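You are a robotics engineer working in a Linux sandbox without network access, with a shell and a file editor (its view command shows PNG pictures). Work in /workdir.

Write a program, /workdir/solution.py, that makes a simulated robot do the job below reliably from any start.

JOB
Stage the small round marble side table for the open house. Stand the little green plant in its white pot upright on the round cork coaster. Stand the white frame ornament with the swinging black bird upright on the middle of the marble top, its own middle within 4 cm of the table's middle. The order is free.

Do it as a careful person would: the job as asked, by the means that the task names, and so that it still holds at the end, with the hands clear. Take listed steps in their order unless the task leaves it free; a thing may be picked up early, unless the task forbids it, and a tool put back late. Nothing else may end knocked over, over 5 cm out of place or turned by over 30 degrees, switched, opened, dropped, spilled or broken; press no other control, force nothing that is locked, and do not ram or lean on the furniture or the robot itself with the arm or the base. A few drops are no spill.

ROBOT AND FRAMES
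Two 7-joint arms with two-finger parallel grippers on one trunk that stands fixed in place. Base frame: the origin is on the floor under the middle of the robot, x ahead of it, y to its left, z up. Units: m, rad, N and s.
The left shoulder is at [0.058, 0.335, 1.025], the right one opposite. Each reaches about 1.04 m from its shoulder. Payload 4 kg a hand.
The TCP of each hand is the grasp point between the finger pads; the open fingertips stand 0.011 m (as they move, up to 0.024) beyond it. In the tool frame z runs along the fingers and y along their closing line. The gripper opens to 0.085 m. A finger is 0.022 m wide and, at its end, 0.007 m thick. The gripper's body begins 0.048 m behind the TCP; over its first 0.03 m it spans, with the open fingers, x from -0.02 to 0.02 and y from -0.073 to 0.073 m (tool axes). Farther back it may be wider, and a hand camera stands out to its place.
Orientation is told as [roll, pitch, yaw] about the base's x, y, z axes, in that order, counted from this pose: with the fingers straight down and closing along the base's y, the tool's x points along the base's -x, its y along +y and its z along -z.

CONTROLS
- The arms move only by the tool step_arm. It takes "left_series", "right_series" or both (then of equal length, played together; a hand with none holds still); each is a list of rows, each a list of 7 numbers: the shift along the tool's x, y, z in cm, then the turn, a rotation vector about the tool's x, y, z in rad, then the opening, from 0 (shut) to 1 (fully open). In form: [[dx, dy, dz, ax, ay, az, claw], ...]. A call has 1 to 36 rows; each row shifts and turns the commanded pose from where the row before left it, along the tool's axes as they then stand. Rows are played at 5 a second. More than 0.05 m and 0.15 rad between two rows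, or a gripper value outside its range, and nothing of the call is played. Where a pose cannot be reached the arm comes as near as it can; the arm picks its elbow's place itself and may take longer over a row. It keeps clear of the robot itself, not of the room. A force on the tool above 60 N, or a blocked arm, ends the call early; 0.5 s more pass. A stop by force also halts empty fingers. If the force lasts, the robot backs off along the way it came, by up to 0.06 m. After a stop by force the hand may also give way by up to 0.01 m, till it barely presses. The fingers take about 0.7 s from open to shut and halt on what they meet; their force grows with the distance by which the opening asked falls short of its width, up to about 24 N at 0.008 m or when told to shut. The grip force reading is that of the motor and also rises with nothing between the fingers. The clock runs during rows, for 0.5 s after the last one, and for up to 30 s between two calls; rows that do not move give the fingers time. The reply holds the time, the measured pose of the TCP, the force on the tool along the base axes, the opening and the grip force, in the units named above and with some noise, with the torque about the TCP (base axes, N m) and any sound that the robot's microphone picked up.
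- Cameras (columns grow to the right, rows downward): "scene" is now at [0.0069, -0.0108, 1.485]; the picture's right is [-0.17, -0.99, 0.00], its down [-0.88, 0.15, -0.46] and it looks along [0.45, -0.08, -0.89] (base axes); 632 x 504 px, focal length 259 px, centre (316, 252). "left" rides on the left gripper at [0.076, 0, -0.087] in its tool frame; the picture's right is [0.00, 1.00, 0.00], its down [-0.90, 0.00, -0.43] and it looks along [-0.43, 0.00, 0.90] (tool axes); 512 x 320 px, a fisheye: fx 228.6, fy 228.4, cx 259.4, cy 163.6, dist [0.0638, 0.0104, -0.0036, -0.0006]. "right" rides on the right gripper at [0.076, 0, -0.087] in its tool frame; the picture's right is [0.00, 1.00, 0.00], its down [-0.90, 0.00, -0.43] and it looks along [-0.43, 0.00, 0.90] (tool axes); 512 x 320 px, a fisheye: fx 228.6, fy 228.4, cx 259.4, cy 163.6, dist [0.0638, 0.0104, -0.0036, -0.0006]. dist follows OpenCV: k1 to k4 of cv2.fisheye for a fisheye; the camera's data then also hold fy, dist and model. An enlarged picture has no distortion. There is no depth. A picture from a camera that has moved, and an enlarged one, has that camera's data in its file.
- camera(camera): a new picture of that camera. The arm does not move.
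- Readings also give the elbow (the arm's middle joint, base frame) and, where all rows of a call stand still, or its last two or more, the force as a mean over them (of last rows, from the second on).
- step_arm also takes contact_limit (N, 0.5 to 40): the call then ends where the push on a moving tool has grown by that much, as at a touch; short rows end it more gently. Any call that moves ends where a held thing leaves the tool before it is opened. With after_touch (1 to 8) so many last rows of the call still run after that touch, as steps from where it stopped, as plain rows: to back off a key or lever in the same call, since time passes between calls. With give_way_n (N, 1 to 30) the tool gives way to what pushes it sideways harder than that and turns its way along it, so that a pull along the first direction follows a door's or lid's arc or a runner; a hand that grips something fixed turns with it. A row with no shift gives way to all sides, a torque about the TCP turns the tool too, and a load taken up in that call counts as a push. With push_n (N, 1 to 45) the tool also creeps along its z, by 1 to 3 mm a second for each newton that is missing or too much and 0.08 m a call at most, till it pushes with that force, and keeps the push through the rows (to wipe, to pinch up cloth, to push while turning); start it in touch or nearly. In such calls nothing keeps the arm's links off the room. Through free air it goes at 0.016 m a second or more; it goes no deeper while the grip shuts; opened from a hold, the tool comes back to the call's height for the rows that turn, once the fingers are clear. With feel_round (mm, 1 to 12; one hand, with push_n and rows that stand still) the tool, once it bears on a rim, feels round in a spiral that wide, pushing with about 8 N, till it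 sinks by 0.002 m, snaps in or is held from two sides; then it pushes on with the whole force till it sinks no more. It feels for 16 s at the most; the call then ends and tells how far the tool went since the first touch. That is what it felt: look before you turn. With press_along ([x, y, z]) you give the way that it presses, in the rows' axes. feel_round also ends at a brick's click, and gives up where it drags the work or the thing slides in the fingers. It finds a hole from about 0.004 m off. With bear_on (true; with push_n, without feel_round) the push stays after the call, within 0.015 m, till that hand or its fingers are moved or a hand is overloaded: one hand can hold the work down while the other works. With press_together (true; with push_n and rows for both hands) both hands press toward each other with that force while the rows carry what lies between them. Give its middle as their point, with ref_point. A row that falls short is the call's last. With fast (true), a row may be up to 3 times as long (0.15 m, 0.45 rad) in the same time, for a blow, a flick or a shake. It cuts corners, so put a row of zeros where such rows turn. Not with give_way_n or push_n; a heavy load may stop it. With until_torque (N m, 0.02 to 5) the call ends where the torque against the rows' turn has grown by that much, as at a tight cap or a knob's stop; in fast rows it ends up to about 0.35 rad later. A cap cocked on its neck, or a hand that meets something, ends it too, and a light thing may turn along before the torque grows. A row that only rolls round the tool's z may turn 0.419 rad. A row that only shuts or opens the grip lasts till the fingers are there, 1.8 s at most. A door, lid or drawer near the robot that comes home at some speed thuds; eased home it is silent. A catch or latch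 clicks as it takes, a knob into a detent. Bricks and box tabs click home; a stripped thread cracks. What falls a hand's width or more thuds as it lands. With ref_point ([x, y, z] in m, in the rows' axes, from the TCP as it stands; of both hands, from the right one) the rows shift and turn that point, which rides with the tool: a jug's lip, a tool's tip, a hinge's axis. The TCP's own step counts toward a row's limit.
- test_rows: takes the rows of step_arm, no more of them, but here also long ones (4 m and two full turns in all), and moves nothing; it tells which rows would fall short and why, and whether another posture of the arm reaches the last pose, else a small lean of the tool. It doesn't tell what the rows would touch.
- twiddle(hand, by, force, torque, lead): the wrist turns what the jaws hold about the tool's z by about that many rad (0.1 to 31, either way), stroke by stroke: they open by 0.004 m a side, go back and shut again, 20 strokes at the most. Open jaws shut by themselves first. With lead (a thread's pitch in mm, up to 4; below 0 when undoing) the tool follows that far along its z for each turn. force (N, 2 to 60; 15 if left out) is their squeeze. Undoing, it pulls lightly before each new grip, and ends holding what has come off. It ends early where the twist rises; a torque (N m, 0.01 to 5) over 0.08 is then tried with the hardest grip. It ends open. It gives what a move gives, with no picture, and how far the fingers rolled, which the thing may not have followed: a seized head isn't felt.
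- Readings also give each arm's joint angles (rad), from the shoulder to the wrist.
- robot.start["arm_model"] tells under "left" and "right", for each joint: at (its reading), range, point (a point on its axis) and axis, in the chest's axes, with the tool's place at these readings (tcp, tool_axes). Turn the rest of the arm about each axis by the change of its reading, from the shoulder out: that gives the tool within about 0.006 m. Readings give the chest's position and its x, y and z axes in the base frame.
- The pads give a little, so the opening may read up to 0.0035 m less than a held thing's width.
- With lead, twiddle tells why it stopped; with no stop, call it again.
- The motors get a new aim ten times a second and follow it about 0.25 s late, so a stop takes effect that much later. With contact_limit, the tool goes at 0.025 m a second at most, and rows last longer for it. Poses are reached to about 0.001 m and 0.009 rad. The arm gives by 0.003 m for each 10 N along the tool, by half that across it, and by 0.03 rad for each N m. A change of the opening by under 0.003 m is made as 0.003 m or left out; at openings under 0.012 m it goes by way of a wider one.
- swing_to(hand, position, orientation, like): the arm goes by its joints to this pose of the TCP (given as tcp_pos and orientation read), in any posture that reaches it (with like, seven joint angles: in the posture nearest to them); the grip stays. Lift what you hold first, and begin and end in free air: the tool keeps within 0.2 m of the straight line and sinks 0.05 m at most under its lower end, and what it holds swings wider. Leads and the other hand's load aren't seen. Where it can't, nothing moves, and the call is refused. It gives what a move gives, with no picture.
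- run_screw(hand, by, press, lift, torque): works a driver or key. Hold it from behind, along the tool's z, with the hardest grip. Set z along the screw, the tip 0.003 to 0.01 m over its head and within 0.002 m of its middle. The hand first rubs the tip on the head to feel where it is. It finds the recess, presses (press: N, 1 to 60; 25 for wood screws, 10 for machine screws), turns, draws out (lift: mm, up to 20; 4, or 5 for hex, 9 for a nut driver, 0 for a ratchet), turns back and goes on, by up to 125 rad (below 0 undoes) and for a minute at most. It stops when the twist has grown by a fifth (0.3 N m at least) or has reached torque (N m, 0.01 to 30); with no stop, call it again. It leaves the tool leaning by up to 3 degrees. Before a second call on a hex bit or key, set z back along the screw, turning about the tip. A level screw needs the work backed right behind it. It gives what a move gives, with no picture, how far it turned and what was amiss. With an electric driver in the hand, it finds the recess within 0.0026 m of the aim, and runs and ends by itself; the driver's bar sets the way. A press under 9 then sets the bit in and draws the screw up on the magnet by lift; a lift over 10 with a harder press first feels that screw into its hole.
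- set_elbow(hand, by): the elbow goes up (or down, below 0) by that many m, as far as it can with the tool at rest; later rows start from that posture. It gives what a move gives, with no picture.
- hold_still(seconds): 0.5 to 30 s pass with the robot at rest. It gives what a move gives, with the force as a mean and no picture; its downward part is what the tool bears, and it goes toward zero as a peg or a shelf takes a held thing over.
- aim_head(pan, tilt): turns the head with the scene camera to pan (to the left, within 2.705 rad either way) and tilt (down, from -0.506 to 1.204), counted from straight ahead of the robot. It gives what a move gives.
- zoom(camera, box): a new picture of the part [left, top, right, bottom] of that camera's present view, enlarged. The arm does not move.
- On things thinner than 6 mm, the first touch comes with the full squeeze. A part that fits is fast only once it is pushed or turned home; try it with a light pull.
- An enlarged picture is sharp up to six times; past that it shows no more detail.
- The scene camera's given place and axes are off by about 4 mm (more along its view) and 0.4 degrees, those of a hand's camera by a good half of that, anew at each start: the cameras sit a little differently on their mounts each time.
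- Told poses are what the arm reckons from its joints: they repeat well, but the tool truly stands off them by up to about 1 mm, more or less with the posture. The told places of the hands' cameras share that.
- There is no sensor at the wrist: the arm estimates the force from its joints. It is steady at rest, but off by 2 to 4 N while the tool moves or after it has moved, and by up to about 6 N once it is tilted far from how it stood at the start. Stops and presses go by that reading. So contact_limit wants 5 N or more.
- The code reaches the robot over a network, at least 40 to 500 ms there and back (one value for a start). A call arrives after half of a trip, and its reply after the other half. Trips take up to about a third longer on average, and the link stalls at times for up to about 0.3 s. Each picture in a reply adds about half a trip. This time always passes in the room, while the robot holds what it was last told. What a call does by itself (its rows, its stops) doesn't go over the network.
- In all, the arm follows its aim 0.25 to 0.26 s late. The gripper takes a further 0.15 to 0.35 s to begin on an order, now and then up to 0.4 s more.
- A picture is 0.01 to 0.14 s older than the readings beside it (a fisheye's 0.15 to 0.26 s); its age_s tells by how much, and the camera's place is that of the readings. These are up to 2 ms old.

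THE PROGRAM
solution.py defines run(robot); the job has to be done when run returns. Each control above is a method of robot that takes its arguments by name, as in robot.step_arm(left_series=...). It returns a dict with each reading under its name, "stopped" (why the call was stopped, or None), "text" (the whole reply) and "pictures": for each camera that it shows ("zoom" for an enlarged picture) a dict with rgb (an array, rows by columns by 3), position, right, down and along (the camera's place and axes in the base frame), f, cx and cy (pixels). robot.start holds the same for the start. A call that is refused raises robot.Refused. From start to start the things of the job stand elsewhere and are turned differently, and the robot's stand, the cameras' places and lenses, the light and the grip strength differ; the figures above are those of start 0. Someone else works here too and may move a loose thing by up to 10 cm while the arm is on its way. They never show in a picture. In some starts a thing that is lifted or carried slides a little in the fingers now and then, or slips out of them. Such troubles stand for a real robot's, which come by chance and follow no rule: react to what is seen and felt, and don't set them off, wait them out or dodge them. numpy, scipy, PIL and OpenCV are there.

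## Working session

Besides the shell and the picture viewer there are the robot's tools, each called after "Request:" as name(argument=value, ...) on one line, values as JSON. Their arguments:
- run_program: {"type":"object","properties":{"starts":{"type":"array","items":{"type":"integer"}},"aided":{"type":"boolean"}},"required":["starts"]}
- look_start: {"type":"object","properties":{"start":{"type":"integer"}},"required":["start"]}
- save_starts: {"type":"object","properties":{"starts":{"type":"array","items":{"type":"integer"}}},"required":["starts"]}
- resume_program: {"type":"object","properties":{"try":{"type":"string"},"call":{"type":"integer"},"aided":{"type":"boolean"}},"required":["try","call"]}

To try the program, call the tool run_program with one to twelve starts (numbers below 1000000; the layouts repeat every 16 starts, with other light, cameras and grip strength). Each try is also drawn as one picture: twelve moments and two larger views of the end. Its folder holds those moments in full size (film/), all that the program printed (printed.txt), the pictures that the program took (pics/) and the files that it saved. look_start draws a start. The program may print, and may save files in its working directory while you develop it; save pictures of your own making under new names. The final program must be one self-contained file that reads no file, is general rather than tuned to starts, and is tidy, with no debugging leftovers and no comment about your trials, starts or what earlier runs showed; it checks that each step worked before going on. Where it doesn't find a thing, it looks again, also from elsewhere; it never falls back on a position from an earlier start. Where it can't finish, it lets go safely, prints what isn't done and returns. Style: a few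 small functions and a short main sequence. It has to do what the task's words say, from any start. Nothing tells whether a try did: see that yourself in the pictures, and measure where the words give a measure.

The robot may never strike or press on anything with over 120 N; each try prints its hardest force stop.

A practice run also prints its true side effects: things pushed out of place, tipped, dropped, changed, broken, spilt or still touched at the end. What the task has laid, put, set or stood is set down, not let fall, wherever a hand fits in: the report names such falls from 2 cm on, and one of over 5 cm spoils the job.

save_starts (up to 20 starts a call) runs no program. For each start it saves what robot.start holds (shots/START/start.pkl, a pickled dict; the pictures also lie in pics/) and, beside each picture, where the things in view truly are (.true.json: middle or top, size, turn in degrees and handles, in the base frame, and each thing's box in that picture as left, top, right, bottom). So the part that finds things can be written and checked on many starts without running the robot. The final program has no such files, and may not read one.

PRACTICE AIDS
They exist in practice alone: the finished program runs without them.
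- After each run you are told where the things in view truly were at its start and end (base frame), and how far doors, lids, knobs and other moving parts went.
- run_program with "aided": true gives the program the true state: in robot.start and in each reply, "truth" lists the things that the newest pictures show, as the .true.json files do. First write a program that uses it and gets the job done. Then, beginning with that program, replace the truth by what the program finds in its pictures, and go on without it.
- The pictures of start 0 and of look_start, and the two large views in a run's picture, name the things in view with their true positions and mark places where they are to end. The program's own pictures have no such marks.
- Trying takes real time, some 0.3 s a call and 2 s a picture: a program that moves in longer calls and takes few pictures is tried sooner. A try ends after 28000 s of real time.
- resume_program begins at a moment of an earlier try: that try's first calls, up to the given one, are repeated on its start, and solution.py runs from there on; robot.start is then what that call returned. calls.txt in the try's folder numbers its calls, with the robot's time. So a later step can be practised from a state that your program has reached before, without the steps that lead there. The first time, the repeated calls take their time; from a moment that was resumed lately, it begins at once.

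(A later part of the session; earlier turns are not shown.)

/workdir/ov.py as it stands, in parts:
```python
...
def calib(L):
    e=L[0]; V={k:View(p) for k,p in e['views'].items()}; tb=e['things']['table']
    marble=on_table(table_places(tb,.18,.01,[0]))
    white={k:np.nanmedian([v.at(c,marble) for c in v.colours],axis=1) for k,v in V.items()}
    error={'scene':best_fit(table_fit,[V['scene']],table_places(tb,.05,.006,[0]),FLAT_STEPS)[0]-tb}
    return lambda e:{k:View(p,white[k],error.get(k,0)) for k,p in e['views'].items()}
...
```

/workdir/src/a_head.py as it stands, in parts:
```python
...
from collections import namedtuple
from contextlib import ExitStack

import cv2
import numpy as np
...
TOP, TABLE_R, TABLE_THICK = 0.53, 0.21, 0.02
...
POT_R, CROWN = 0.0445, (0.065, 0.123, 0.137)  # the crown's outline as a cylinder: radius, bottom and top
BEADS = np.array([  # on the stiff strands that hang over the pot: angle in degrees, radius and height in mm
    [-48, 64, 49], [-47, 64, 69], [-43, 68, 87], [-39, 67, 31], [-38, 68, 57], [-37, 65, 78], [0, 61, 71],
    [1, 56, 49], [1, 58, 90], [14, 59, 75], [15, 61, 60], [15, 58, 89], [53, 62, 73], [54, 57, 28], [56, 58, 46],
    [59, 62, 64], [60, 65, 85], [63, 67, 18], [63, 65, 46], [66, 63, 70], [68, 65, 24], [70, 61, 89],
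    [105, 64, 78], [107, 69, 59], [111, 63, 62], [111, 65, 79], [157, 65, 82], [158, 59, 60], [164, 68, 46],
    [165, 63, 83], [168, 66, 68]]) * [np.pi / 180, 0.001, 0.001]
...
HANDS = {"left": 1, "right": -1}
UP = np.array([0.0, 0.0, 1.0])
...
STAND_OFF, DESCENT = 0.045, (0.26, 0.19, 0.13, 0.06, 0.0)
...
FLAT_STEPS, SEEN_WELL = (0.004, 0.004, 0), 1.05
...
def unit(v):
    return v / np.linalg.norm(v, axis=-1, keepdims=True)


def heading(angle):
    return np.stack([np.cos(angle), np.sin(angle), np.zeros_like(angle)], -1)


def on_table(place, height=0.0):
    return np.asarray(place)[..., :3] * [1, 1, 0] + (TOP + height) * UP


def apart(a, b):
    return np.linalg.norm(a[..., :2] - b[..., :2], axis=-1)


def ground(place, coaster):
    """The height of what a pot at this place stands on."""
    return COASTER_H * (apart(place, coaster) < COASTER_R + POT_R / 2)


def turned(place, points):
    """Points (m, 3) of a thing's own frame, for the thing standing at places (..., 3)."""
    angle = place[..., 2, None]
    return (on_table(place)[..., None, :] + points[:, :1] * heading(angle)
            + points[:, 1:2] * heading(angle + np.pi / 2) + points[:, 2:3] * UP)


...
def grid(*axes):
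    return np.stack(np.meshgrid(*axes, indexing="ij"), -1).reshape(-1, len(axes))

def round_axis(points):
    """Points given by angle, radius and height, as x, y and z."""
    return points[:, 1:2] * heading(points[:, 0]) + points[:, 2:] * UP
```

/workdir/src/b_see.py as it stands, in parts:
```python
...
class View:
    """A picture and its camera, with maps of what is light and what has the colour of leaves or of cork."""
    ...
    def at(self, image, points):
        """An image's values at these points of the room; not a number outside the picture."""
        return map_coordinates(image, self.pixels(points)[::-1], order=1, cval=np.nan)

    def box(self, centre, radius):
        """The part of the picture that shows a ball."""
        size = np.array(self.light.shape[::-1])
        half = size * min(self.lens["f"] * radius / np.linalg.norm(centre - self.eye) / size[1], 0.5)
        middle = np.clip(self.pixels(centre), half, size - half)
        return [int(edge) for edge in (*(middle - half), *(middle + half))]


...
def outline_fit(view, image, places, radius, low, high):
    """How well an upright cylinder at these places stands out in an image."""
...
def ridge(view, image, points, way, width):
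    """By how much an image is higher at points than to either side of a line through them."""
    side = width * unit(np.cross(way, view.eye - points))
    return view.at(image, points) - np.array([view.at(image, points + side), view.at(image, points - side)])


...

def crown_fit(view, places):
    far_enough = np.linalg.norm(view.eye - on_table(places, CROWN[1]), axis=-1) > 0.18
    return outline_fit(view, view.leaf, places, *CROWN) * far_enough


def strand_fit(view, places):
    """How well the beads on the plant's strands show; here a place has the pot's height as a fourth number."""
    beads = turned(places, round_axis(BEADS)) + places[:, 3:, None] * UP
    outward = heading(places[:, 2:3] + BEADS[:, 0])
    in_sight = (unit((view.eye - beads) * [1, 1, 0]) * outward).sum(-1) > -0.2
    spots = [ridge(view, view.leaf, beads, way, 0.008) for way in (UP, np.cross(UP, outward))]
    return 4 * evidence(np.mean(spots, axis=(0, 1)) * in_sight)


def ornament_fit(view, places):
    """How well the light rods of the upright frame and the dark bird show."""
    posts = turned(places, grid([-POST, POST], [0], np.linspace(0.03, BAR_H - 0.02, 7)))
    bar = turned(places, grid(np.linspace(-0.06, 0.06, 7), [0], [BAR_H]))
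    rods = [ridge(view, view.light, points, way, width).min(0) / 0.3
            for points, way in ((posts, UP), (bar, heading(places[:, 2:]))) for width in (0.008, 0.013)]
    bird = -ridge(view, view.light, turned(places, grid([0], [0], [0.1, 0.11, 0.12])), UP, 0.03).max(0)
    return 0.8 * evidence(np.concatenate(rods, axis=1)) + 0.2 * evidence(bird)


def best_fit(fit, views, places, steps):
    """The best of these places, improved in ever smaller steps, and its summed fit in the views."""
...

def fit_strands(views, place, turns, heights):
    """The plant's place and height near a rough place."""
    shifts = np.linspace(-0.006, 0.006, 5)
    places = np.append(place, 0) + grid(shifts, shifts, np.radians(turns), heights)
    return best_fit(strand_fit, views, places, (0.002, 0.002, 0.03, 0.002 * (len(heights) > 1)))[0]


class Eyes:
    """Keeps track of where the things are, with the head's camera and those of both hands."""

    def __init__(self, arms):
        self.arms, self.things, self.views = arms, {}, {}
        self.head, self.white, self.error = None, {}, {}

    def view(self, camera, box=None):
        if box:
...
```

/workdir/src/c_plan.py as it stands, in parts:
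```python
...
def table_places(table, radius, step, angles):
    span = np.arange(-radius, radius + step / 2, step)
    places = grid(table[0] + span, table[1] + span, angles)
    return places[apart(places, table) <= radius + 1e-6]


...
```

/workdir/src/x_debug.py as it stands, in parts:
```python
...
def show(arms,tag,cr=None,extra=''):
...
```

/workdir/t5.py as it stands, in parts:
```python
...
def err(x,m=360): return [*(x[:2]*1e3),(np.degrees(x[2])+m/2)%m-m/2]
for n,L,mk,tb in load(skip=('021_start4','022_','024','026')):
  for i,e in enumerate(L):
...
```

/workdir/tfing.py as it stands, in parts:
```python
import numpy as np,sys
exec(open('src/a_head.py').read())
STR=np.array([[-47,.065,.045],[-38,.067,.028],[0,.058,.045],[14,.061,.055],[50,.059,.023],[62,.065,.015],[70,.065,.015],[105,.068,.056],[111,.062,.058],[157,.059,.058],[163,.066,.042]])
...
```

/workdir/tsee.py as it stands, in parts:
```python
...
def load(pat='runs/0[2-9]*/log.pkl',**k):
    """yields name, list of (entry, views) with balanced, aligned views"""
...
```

View /workdir/m.png

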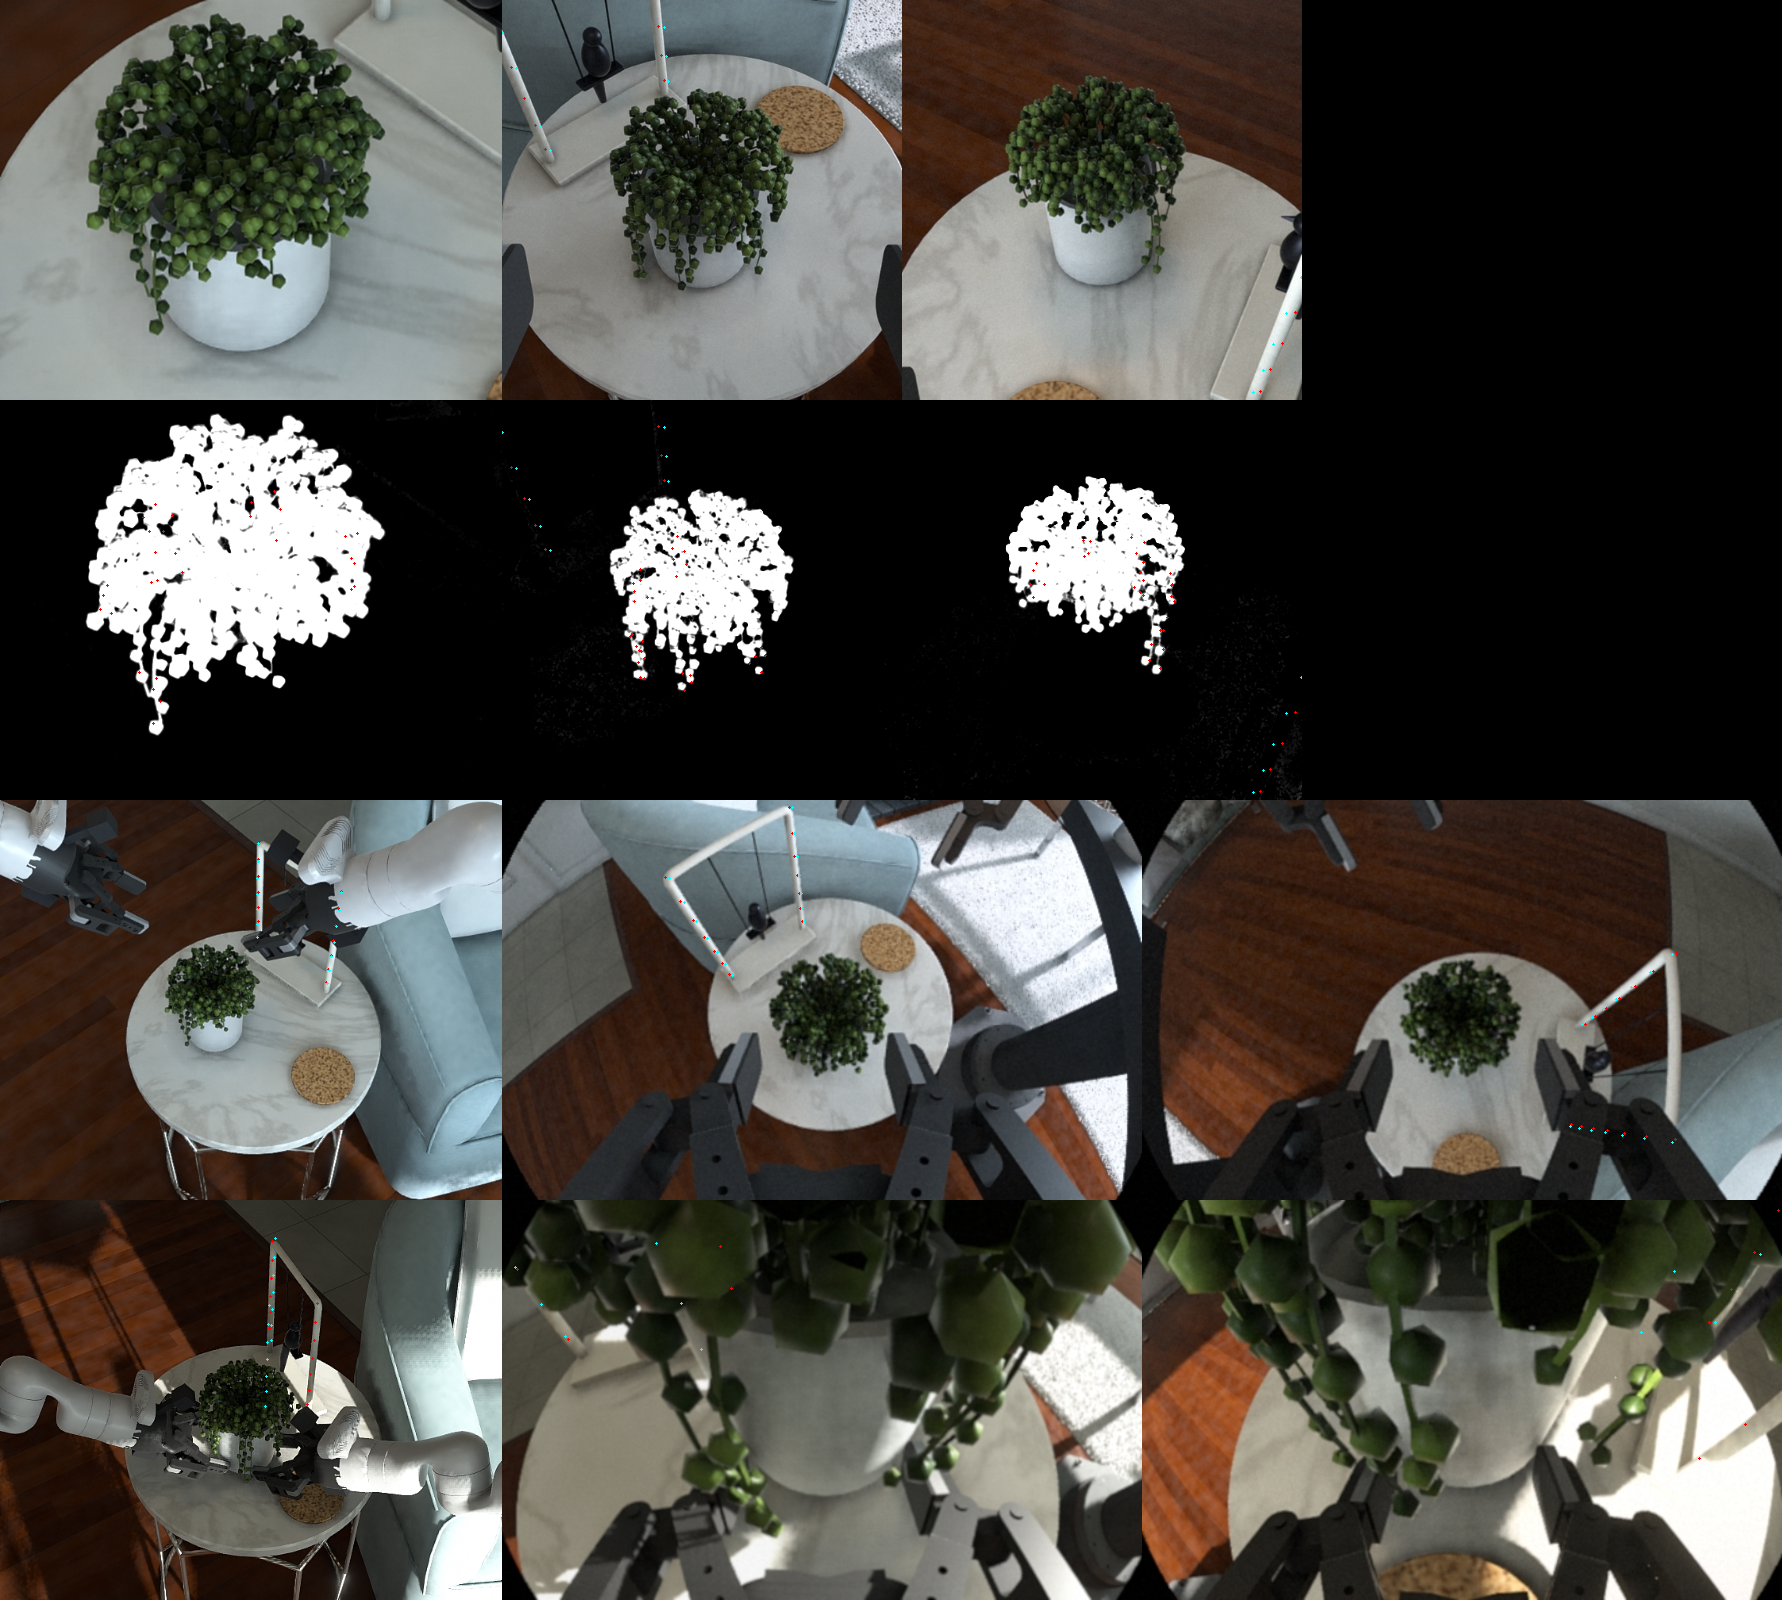

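```bash
cd /workdir; cat > dset.py <<'EOF'
# one cached list of (run, index, stage, truth, white, error) over old and new logs
exec(open('ov.py').read().split("if __name__")[0])
import glob
np.set_printoptions(precision=2,suppress=True,linewidth=200)
def stage_of(e):
    t=e['truth']; zl=min(e['poses'][h][0][2] for h in HANDS)-TOP; on=apart(t['plant'],t['coaster'])<.03
    if e['tag'] in('study_plant','find_table'): return e['tag'][:5]
    held=e['held'][0] if isinstance(e['held'],tuple) else e['held']
    if held: return 'h'+held[:5]
    side=all(abs(e['poses'][h][1][2,2])<.52 for h in HANDS) and zl>.32
    if side: return 'final' if on else 'survey'
    if max(e['poses'][h][0][2] for h in HANDS)-TOP-zl<.01: return 'p%d'%np.argmin(np.abs(np.array(DESCENT)+.05-zl))
    return 'orn'
def entries(stages,pat='runs/0[2-9]*/log.pkl',skip=('021_','022_','024','026'),most=4):
    for f in sorted(glob.glob(pat)):
        if any(s in f for s in skip): continue
        L=pickle.load(open(f,'rb'))
        if not L: continue
        if 'things' not in L[0]:
            V=[View(L[0]['views'][h]) for h in HANDS]; L[0]['things']={'table':best_fit(table_fit,V,table_places(L[0]['truth']['table'],.03,.006,[0]),FLAT_STEPS)[0]}
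        mk=calib(L); n={}
        for i,e in enumerate(L):
            st=stage_of(e); n[st]=n.get(st,0)+1
            if st in stages and (n[st]<=most or st=='hplant'): yield f[5:-8],i,st,e,mk(e),L[0]['things']['table']
def dang(a,b,m=360): return (np.degrees(a-b)+m/2)%m-m/2
EOF
cat > t7.py <<'EOF'
exec(open('dset.py').read())
def turn_scores(views,place,height,sig,zmax,cosmin,r=.063):
    wall=grid(np.radians(np.arange(0,360,3)),[r],np.arange(.02,zmax,.008)); P=round_axis(wall); turns=np.radians(np.arange(-180,180,3))
    B=turned(grid([0],[0],turns),round_axis(BEADS*[1,0,1]+[0,r,0]))-TOP*UP
    T=np.exp(-(np.linalg.norm(B[:,:,None]-P,axis=-1).min(1)/sig)**2); T-=T.mean(0)
    S=0
    for v in views:
        X=on_table(place,height)+P; sight=(unit((v.eye-X)*[1,1,0])*heading(wall[:,0])).sum(-1)>cosmin
        S=S+T@(np.nan_to_num(v.at(v.leaf,X)-.3)*sight)
    return turns,S
D=[]
for n,i,st,e,V,tb in entries(('survey','final','study'),skip=('022_','024','026')):
    V=list(V.values()); t=e['truth']
    p,_=best_fit(lambda v,pl:outline_fit(v,v.leaf,pl,*CROWN),V,table_places(t['plant'],.024,.008,[0]),FLAT_STEPS)
    D.append((n,st,V,p,t,ground(p,t['coaster'])))
print(len(D))
for sig,zmax,cm in ((.006,.062,.3),(.008,.062,.3),(.008,.07,.3),(.008,.07,.0),(.008,.07,.5),(.008,.078,.3),(.011,.07,.3)):
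    out={}
    for n,st,V,p,t,h in D:
        turns,S=turn_scores(V,p,h,sig,zmax,cm); d=dang(turns,t['plant'][2]); out.setdefault(st,[]).append([d[S.argmax()],S[abs(d)>20].max()/S[abs(d)<10].max()])
    print(sig,zmax,cm,*[f"| {k} err {np.percentile(np.abs(np.array(o)[:,0]),[50,90,100])} fp/true {np.percentile(np.array(o)[:,1],[50,90,100])}" for k,o in out.items()])
EOF
time python t7.py
```

```text
82
0.006 0.062 0.3 | survey err [  2. 101. 101.] fp/true [nan nan nan] | final err [  2.   4. 163.] fp/true [0.71 0.86 2.  ] | study err [1.  1.9 4. ] fp/true [0.68 0.73 0.81]
0.008 0.062 0.3 | survey err [  2. 101. 103.] fp/true [nan nan nan] | final err [  2.   7. 163.] fp/true [0.75 1.   2.57] | study err [1.  1.9 4. ] fp/true [0.75 0.86 0.89]
0.008 0.07 0.3 | survey err [  2. 102. 104.] fp/true [nan nan nan] | final err [  2.   7. 163.] fp/true [0.69 0.94 2.38] | study err [1.5 2.  4. ] fp/true [0.61 0.82 0.92]
0.008 0.07 0.0 | survey err [  2.   78.6 159. ] fp/true [nan nan nan] | final err [  2.   7. 166.] fp/true [0.67 0.86 1.96] | study err [1.5 2.  4. ] fp/true [0.5  0.76 0.89]
0.008 0.07 0.5 | survey err [  3.  103.2 114. ] fp/true [nan nan nan] | final err [  3. 125. 160.] fp/true [0.85 1.37 1.64] | study err [  1.   91.3 152. ] fp/true [0.72 1.06 1.11]
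0.008 0.078 0.3 | survey err [  2.   83.4 101. ] fp/true [nan nan nan] | final err [  2.   7. 163.] fp/true [0.6  0.81 1.55] | study err [1.5 2.  4. ] fp/true [0.62 0.71 0.82]
0.011 0.07 0.3 | survey err [  5. 104. 159.] fp/true [nan nan nan] | final err [  4. 103. 163.] fp/true [0.71 1.17 3.04] | study err [  1.5   2.  103. ] fp/true [0.7  0.91 1.08]/workdir/t7.py:20: RuntimeWarning: invalid value encountered in scalar divide
  turns,S=turn_scores(V,p,h,sig,zmax,cm); d=dang(turns,t['plant'][2]); out.setdefault(st,[]).append([d[S.argmax()],S[abs(d)>20].max()/S[abs(d)<10].max()])

real	1m10.158s
user	1m2.500s
sys	0m6.894s
```

```bash
cd /workdir; cat > t8.py <<'EOF'
exec(open('t7.py').read().split("D=[]")[0])
D=[]
for n,i,st,e,V,tb in entries(('survey','final','study'),skip=('021_start4','022_','024','026'),most=3):
    V=list(V.values()); t=e['truth']
    p,_=best_fit(lambda v,pl:outline_fit(v,v.leaf,pl,*CROWN),V,table_places(t['plant'],.024,.008,[0]),FLAT_STEPS)
    D.append((n,st,V,p,t,ground(p,t['coaster'])))
turns=np.radians(np.arange(-180,180,3)); sh=np.linspace(-.006,.006,5)
def spots(v,places,w,cm,zmax,ways):
    B=BEADS[BEADS[:,2]<zmax]
    beads = turned(places, round_axis(B)) + places[:, 3:, None] * UP
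    outward = heading(places[:, 2:3] + B[:, 0])
    in_sight = (unit((v.eye - beads) * [1, 1, 0]) * outward).sum(-1) > cm
    s=[ridge(v, v.leaf, beads, way, w) for way in (UP, np.cross(UP, outward))[:ways]]
    s=np.mean(s,axis=(0,1))-PEN*(1-v.at(v.leaf,beads))
    return np.nan_to_num(s*in_sight).sum(-1)
def rep(name,f):
    out={}
    for n,st,V,p,t,h in D:
        S=f(V,p,h); d=dang(turns,t['plant'][2]); out.setdefault(st,[]).append([d[S.argmax()],S[abs(d)<10].max()-S[abs(d)>20].max()])
    print(name,*[f"| {k} err {np.percentile(np.abs(np.array(o)[:,0]),[50,90,100])} margin {np.percentile(np.array(o)[:,1],[0,10,50])}" for k,o in out.items()],flush=True)
for w,cm,zmax,ways,PEN in ((.008,-.2,.1,2,0),(.008,-.2,.1,2,.5),(.012,-.2,.1,1,.5),(.012,0,.075,1,.3)):
    def f(V,p,h): return sum(spots(v,np.append(p,h)+grid(sh,sh,turns,[0]),w,cm,zmax,ways).reshape(25,-1).max(0) for v in V)
    rep(str((w,cm,zmax,ways,PEN)),f)
rep('cyl',lambda V,p,h:turn_scores(V,p,h,.008,.078,.1)[1]/10)
EOF
time python t8.py
```

```text
(0.008, -0.2, 0.1, 2, 0) | survey err [1. 2. 2.] margin [ 4.51  7.19 13.77] | final err [1. 2. 3.] margin [1.49 5.4  9.66] | study err [1.  2.2 3. ] margin [11.93 11.97 15.8 ]
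(0.008, -0.2, 0.1, 2, 0.5) | survey err [1. 2. 2.] margin [ 9.   14.03 20.26] | final err [1. 2. 3.] margin [ 6.21 10.14 17.04] | study err [1.  2.2 3. ] margin [24.9  25.19 28.69]
(0.012, -0.2, 0.1, 1, 0.5) | survey err [1. 2. 2.] margin [ 8.48 13.78 21.08] | final err [1. 2. 3.] margin [ 5.31 10.13 16.17] | study err [1. 1. 1.] margin [26.62 26.66 29.49]
(0.012, 0, 0.075, 1, 0.3) | survey err [1. 2. 3.] margin [ 3.31  6.27 10.49] | final err [1. 2. 4.] margin [2.05 3.62 8.46] | study err [1. 3. 3.] margin [11.45 11.55 13.22]
cyl | survey err [  1.   6. 101.] margin [-0.7   0.25  0.95] | final err [  2.   7. 166.] margin [-0.48  0.45  1.12] | study err [2.  2.4 4. ] margin [1.12 1.31 2.09]
real	0m56.356s
user	0m52.821s
sys	0m2.358s
```

```bash
cd /workdir; python - <<'EOF'
s=open('src/b_see.py').read()
s=s.replace('''    def box(self''','''    def lowered(self, height):
        """The view in which a thing at that height seems to stand on the marble."""
        view = copy(self)
        view.eye = self.eye - height * UP
        return view

    def box(self''')
a=s.index('def crown_fit'); b=s.index('def ornament_fit')
s=s[:a]+'''def crown_fit(view, places):
    return outline_fit(view, view.leaf, places, *CROWN) * (view.eye[2] > TOP + 0.21)


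def strand_fit(view, place, turns):
    """For each turn of a plant near that place, how well the beads on its strands show."""
    shifts = np.linspace(-0.006, 0.006, 5)
    places = place + grid(shifts, shifts, turns)
    beads = turned(places, round_axis(BEADS))
    in_sight = (unit((view.eye - beads) * [1, 1, 0]) * heading(places[:, 2:] + BEADS[:, 0])).sum(-1) > -0.2
    fits = ridge(view, view.leaf, beads, UP, 0.012).mean(0) - (1 - view.at(view.leaf, beads)) / 2
    return np.nansum(fits * in_sight, axis=-1).reshape(-1, len(turns)).max(0)


'''+s[b:]
a=s.index('def fit_strands'); b=s.index('class Eyes')
s=s[:a]+s[b:]
open('src/b_see.py','w').write(s)
s=open('src/a_head.py').read()
s=s.replace("from contextlib import ExitStack\n","from contextlib import ExitStack\nfrom copy import copy\n")
open('src/a_head.py','w').write(s)
EOF
cat > t9.py <<'EOF'
exec(open('dset.py').read())
H=np.arange(-.004,.031,.002); last=None
for n,i,st,e,V,tb in entries(('hplant',)):
    p=e['truth']['plant']+[.002,-.001,.02]
    S=np.array([sum(strand_fit(v.lowered(h),p,np.radians(np.arange(-9,10,3))) for v in V.values()).max() for h in H])
    if n!=last: print('\n'+n,end=' '); last=n
    print('%.0f(%.0f)'%(H[S.argmax()]*1e3,S.max()-S[H<.008].max()),end=' ')
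EOF
cat > t10.py <<'EOF'
exec(open('dset.py').read())
rng=np.random.default_rng(0); out={}
for n,i,st,e,V,tb in entries(('survey','final','p0','p1','p2','p3','p4','hplant','orn'),most=3):
    t=e['truth']; V=list(V.values())
    a=rng.uniform(0,6.3,20); wrong=heading(a)*rng.uniform(.03,.1,(20,1))+np.c_[np.zeros((20,2)),rng.uniform(-.25,.25,20)]
    o=t['ornament']+[-.003,0,0]; so=best_fit(ornament_fit,V,o[None],(.002,.002,.02))[1]; w=sum(ornament_fit(v,o+wrong) for v in V)
    h=ground(t['plant'],t['coaster']); p,sp=best_fit(crown_fit,[v.lowered(h) for v in V],table_places(tb,.19,.008,[0]),FLAT_STEPS)
    out.setdefault(st,[]).append([so,sum(ornament_fit(v,o[None]) for v in V)[0],np.percentile(w,80),apart(p,t['plant'])*1e3,sp])
for k,o in sorted(out.items()):
    o=np.array(o); print(k,len(o),'refined',np.percentile(o[:,0],[0,10,50]),'plain',np.percentile(o[:,1],[0,10,50]),'wrong80',np.percentile(o[:,2],[50,100]),'crown err',np.percentile(o[:,3],[50,90,100]),'score',np.percentile(o[:,4],[0,50]))
EOF
python t9.py > a.txt & python t10.py; wait; cat a.txt
```

```text
final 27 refined [1.47 1.63 2.  ] plain [1.24 1.43 1.8 ] wrong80 [-0.32 -0.18] crown err [3.58 5.35 6.66] score [1.54 1.9 ]
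hplant 93 refined [0.38 0.54 0.75] plain [0.17 0.32 0.63] wrong80 [-0.11  0.02] crown err [11.61 17.51 22.46] score [0.55 0.63]
orn 40 refined [1.16 1.34 1.65] plain [0.89 1.15 1.47] wrong80 [-0.31 -0.04] crown err [3.23 4.65 8.56] score [1.05 1.74]
p0 28 refined [1.02 1.08 1.61] plain [0.79 0.94 1.35] wrong80 [-0.34 -0.21] crown err [2.31 4.09 4.93] score [1.67 1.96]
p1 25 refined [0.96 1.08 1.46] plain [0.8  0.99 1.33] wrong80 [-0.29 -0.17] crown err [2.54 4.08 4.47] score [1.61 1.96]
p2 25 refined [0.8  1.16 1.28] plain [0.53 1.05 1.22] wrong80 [-0.23 -0.06] crown err [2.78 4.5  4.79] score [1.42 1.95]
p3 24 refined [0.57 1.   1.26] plain [0.41 0.83 1.09] wrong80 [-0.16 -0.05] crown err [3.75 4.53 4.81] score [1.47 1.8 ]
p4 21 refined [0.6  0.73 0.9 ] plain [0.47 0.51 0.72] wrong80 [-0.09 -0.02] crown err [3.82 5.89 8.5 ] score [0.59 0.69]
survey 28 refined [1.31 1.37 2.01] plain [1.22 1.27 1.76] wrong80 [-0.32 -0.08] crown err [3.14 4.24 5.39] score [1.57 1.98]

025_start12 16(2) 16(2) 16(3) 20(3) 20(4) 22(5) 18(6) 20(4) 
025_start14 14(11) 20(9) 16(12) 18(9) 18(12) 22(8) 24(6) 22(7) 
025_start3 14(12) 16(15) 16(19) 16(17) 16(17) 14(18) 
025_start5 14(4) 22(4) 22(6) 16(4) 
025_start6 16(7) 16(8) 14(8) 14(9) 14(7) 24(5) 22(5) 
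027_start0 16(0) 12(2) 18(2) 12(1) 12(2) 12(0) 
027_start15 20(6) 22(7) 24(11) 24(12) 24(12) 22(12) 22(12) 
027_start2 18(9) 20(5) 20(6) 20(4) 20(5) 18(5) 
027_start7 14(11) 18(7) 16(10) 18(9) 16(11) 14(10) 
028_start10 14(6) 18(7) 18(7) 18(6) 18(5) 16(6) 16(5) 
028_start13 14(8) 18(11) 16(12) 16(14) 20(18) 18(15) 
028_start8 18(2) 20(2) 26(2) 20(2) 20(1) 22(2) 22(2) 
028_start9 18(6) 18(9) 18(10) 20(10) 20(10) 16(11) 18(10) 
029_start3 0(0) 16(7) 18(13) 10(14) 16(3) 22(5) 12(3) 10(16) 
```

```bash
cd /workdir; cat > t9.py <<'EOF'
exec(open('dset.py').read())
H=np.arange(-.004,.031,.002); last=None
def sf(view, place, turns, sh, ways):
    shifts = np.linspace(-sh, sh, 5)
    places = place + grid(shifts, shifts, turns)
    beads = turned(places, round_axis(BEADS)); outward=heading(places[:, 2:] + BEADS[:, 0])
    in_sight = (unit((view.eye - beads) * [1, 1, 0]) * outward).sum(-1) > -0.2
    fits = np.mean([ridge(view, view.leaf, beads, w, 0.008) for w in (UP,np.cross(UP,outward))[:ways]],axis=(0,1)) - (1 - view.at(view.leaf, beads)) / 2
    return np.nansum(fits * in_sight, axis=-1).reshape(-1, len(turns)).max(0)
for n,i,st,e,V,tb in entries(('hplant',)):
    p=e['truth']['plant']+[.002,-.001,.02]; T=np.radians(np.arange(-9,10,3))
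    S=np.array([sum(strand_fit(V[k].lowered(h),p,T) for k in HANDS).max() for h in H])
    S2=np.array([sum(sf(V[k].lowered(h),p,T,.006,2) for k in HANDS).max() for h in H])
    if n!=last: print('\n'+n,end=' '); last=n
    print('%.0f(%.0f)/%.0f(%.0f)'%(H[S.argmax()]*1e3,S.max()-S[H<.008].max(),H[S2.argmax()]*1e3,S2.max()-S2[H<.008].max()),end=' ')
EOF
python t9.py
```

```text
025_start12 14(1)/18(1) 22(2)/12(1) 16(2)/22(2) 24(3)/20(2) 20(3)/14(2) 22(4)/20(4) 18(3)/18(3) 20(4)/20(3) 
025_start14 18(7)/18(7) 18(8)/14(9) 16(8)/16(9) 18(8)/18(9) 18(10)/18(11) 20(6)/22(8) 24(6)/18(6) 22(5)/22(5) 
025_start3 14(7)/18(7) 16(4)/18(5) 16(6)/16(7) 16(8)/16(7) 18(8)/18(7) 14(9)/16(7) 
025_start5 14(5)/14(4) 22(4)/24(4) 22(4)/24(3) 12(4)/24(5) 
025_start6 16(4)/18(5) 16(4)/18(4) 16(4)/14(4) 16(3)/14(3) 16(3)/14(3) 20(3)/20(5) 10(4)/20(5) 
027_start0 18(1)/16(0) 12(1)/10(1) 18(1)/10(1) 12(1)/12(0) 12(1)/16(1) 14(0)/16(2) 
027_start15 22(8)/22(9) 22(7)/22(9) 24(12)/22(9) 24(10)/24(9) 24(10)/26(10) 22(11)/22(10) 24(9)/26(9) 
027_start2 18(7)/18(9) 22(4)/28(3) 22(5)/22(4) 20(4)/20(4) 20(4)/26(5) 20(3)/24(5) 
027_start7 14(11)/16(10) 16(7)/16(8) 16(10)/16(10) 18(8)/16(10) 16(9)/16(10) 14(10)/14(11) 
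028_start10 14(6)/14(4) 16(5)/20(6) 20(4)/20(5) 18(5)/20(5) 18(5)/20(5) 16(6)/20(4) 16(5)/20(4) 
028_start13 18(8)/16(8) 16(8)/18(10) 18(9)/18(10) 16(6)/22(7) 18(10)/18(8) 24(8)/18(8) 
028_start8 18(1)/20(1) 20(1)/16(1) 20(1)/20(1) 16(1)/16(1) 20(1)/20(2) 22(1)/18(1) 22(1)/16(1) 
028_start9 16(7)/16(7) 18(8)/18(8) 18(9)/18(8) 18(7)/18(8) 18(7)/20(8) 16(9)/18(8) 18(9)/18(10) 
029_start3 0(0)/0(0) 16(7)/16(7) 16(9)/18(8) 10(8)/16(6) 10(3)/16(2) 22(2)/22(3) 12(2)/22(3) 24(3)/24(4) 
```

```bash
cd /workdir; sed -n '38,52p' runs/029_start3/calls.txt | cut -c1-150; cat > solution.py <<'EOF'
import cv2,numpy as np
def run(robot):
    s=robot.camera(camera='scene')['pictures']['scene']
    d=np.array([.718,.231,.55])-s['position']; u=s['cx']+s['f']*(d@s['right'])/(d@s['along']); v=s['cy']+s['f']*(d@s['down'])/(d@s['along'])
    ims=[robot.zoom(camera='scene',box=[int(u-32),int(v-28),int(u+32),int(v+22)])['pictures']['zoom']['rgb']]+[robot.camera(camera=c)['pictures'][c]['rgb'] for c in ('left','right')]
    ims=[cv2.resize(m,None,fx=440/m.shape[0],fy=440/m.shape[0]) for m in ims]
    cv2.imwrite('press.png',(255*(np.hstack(ims)[...,::-1]/255)**.6).astype(np.uint8))
EOF
```

```text
38 62.3 s camera
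39 62.5 s camera
40 67.5 s step_arm
41 70.2 s step_arm
42 72.1 s step_arm
43 73.4 s step_arm
44 75.1 s step_arm
45 76.8 s step_arm
46 78.8 s step_arm
47 81.5 s step_arm
48 84.2 s step_arm
49 84.4 s zoom
50 84.7 s camera
51 85.0 s camera
52 87.5 s zoom
```

Request:
resume_program(try="029_start3", call=41)

```text
start 3: the program ran to its end; ended at 71 s after 4 calls; force stops 0; side effects: succulent is still touched; picture: runs/030_start3/film.png
truly, at the start (base frame, m): potted succulent middle [0.718, 0.231, 0.605], turned 155.0 degrees; coaster top [0.659, 0.061, 0.536], turned -45.0 degrees; swing ornament middle [0.878, 0.138, 0.659], turned 36.0 degrees; marble side table top [0.754, 0.172, 0.53], turned -45.0 degrees; bird swing middle [0.879, 0.137, 0.634], turned to -1.9 degrees (shut -70.0, open 70.0); coaster middle [0.659, 0.061, 0.533], turned -45.0 degrees; marble side table middle [0.754, 0.172, 0.265], turned -45.0 degrees
truly, at the end (base frame, m): potted succulent middle [0.73, 0.229, 0.606], turned 157.0 degrees; swing ornament middle [0.878, 0.138, 0.659], turned 36.0 degrees; marble side table top [0.754, 0.172, 0.53], turned -45.0 degrees; marble side table middle [0.754, 0.172, 0.265], turned -45.0 degrees; coaster middle [0.659, 0.061, 0.533], turned -45.0 degrees; bird swing middle [0.879, 0.137, 0.634], turned to -1.9 degrees (shut -70.0, open 70.0)
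truly, parts that move: bird swing turns from -70 (shut) to 70 (open) degrees: -1.9 at the start, -1.9 to -1.9 on the way, -1.9 at the end
```

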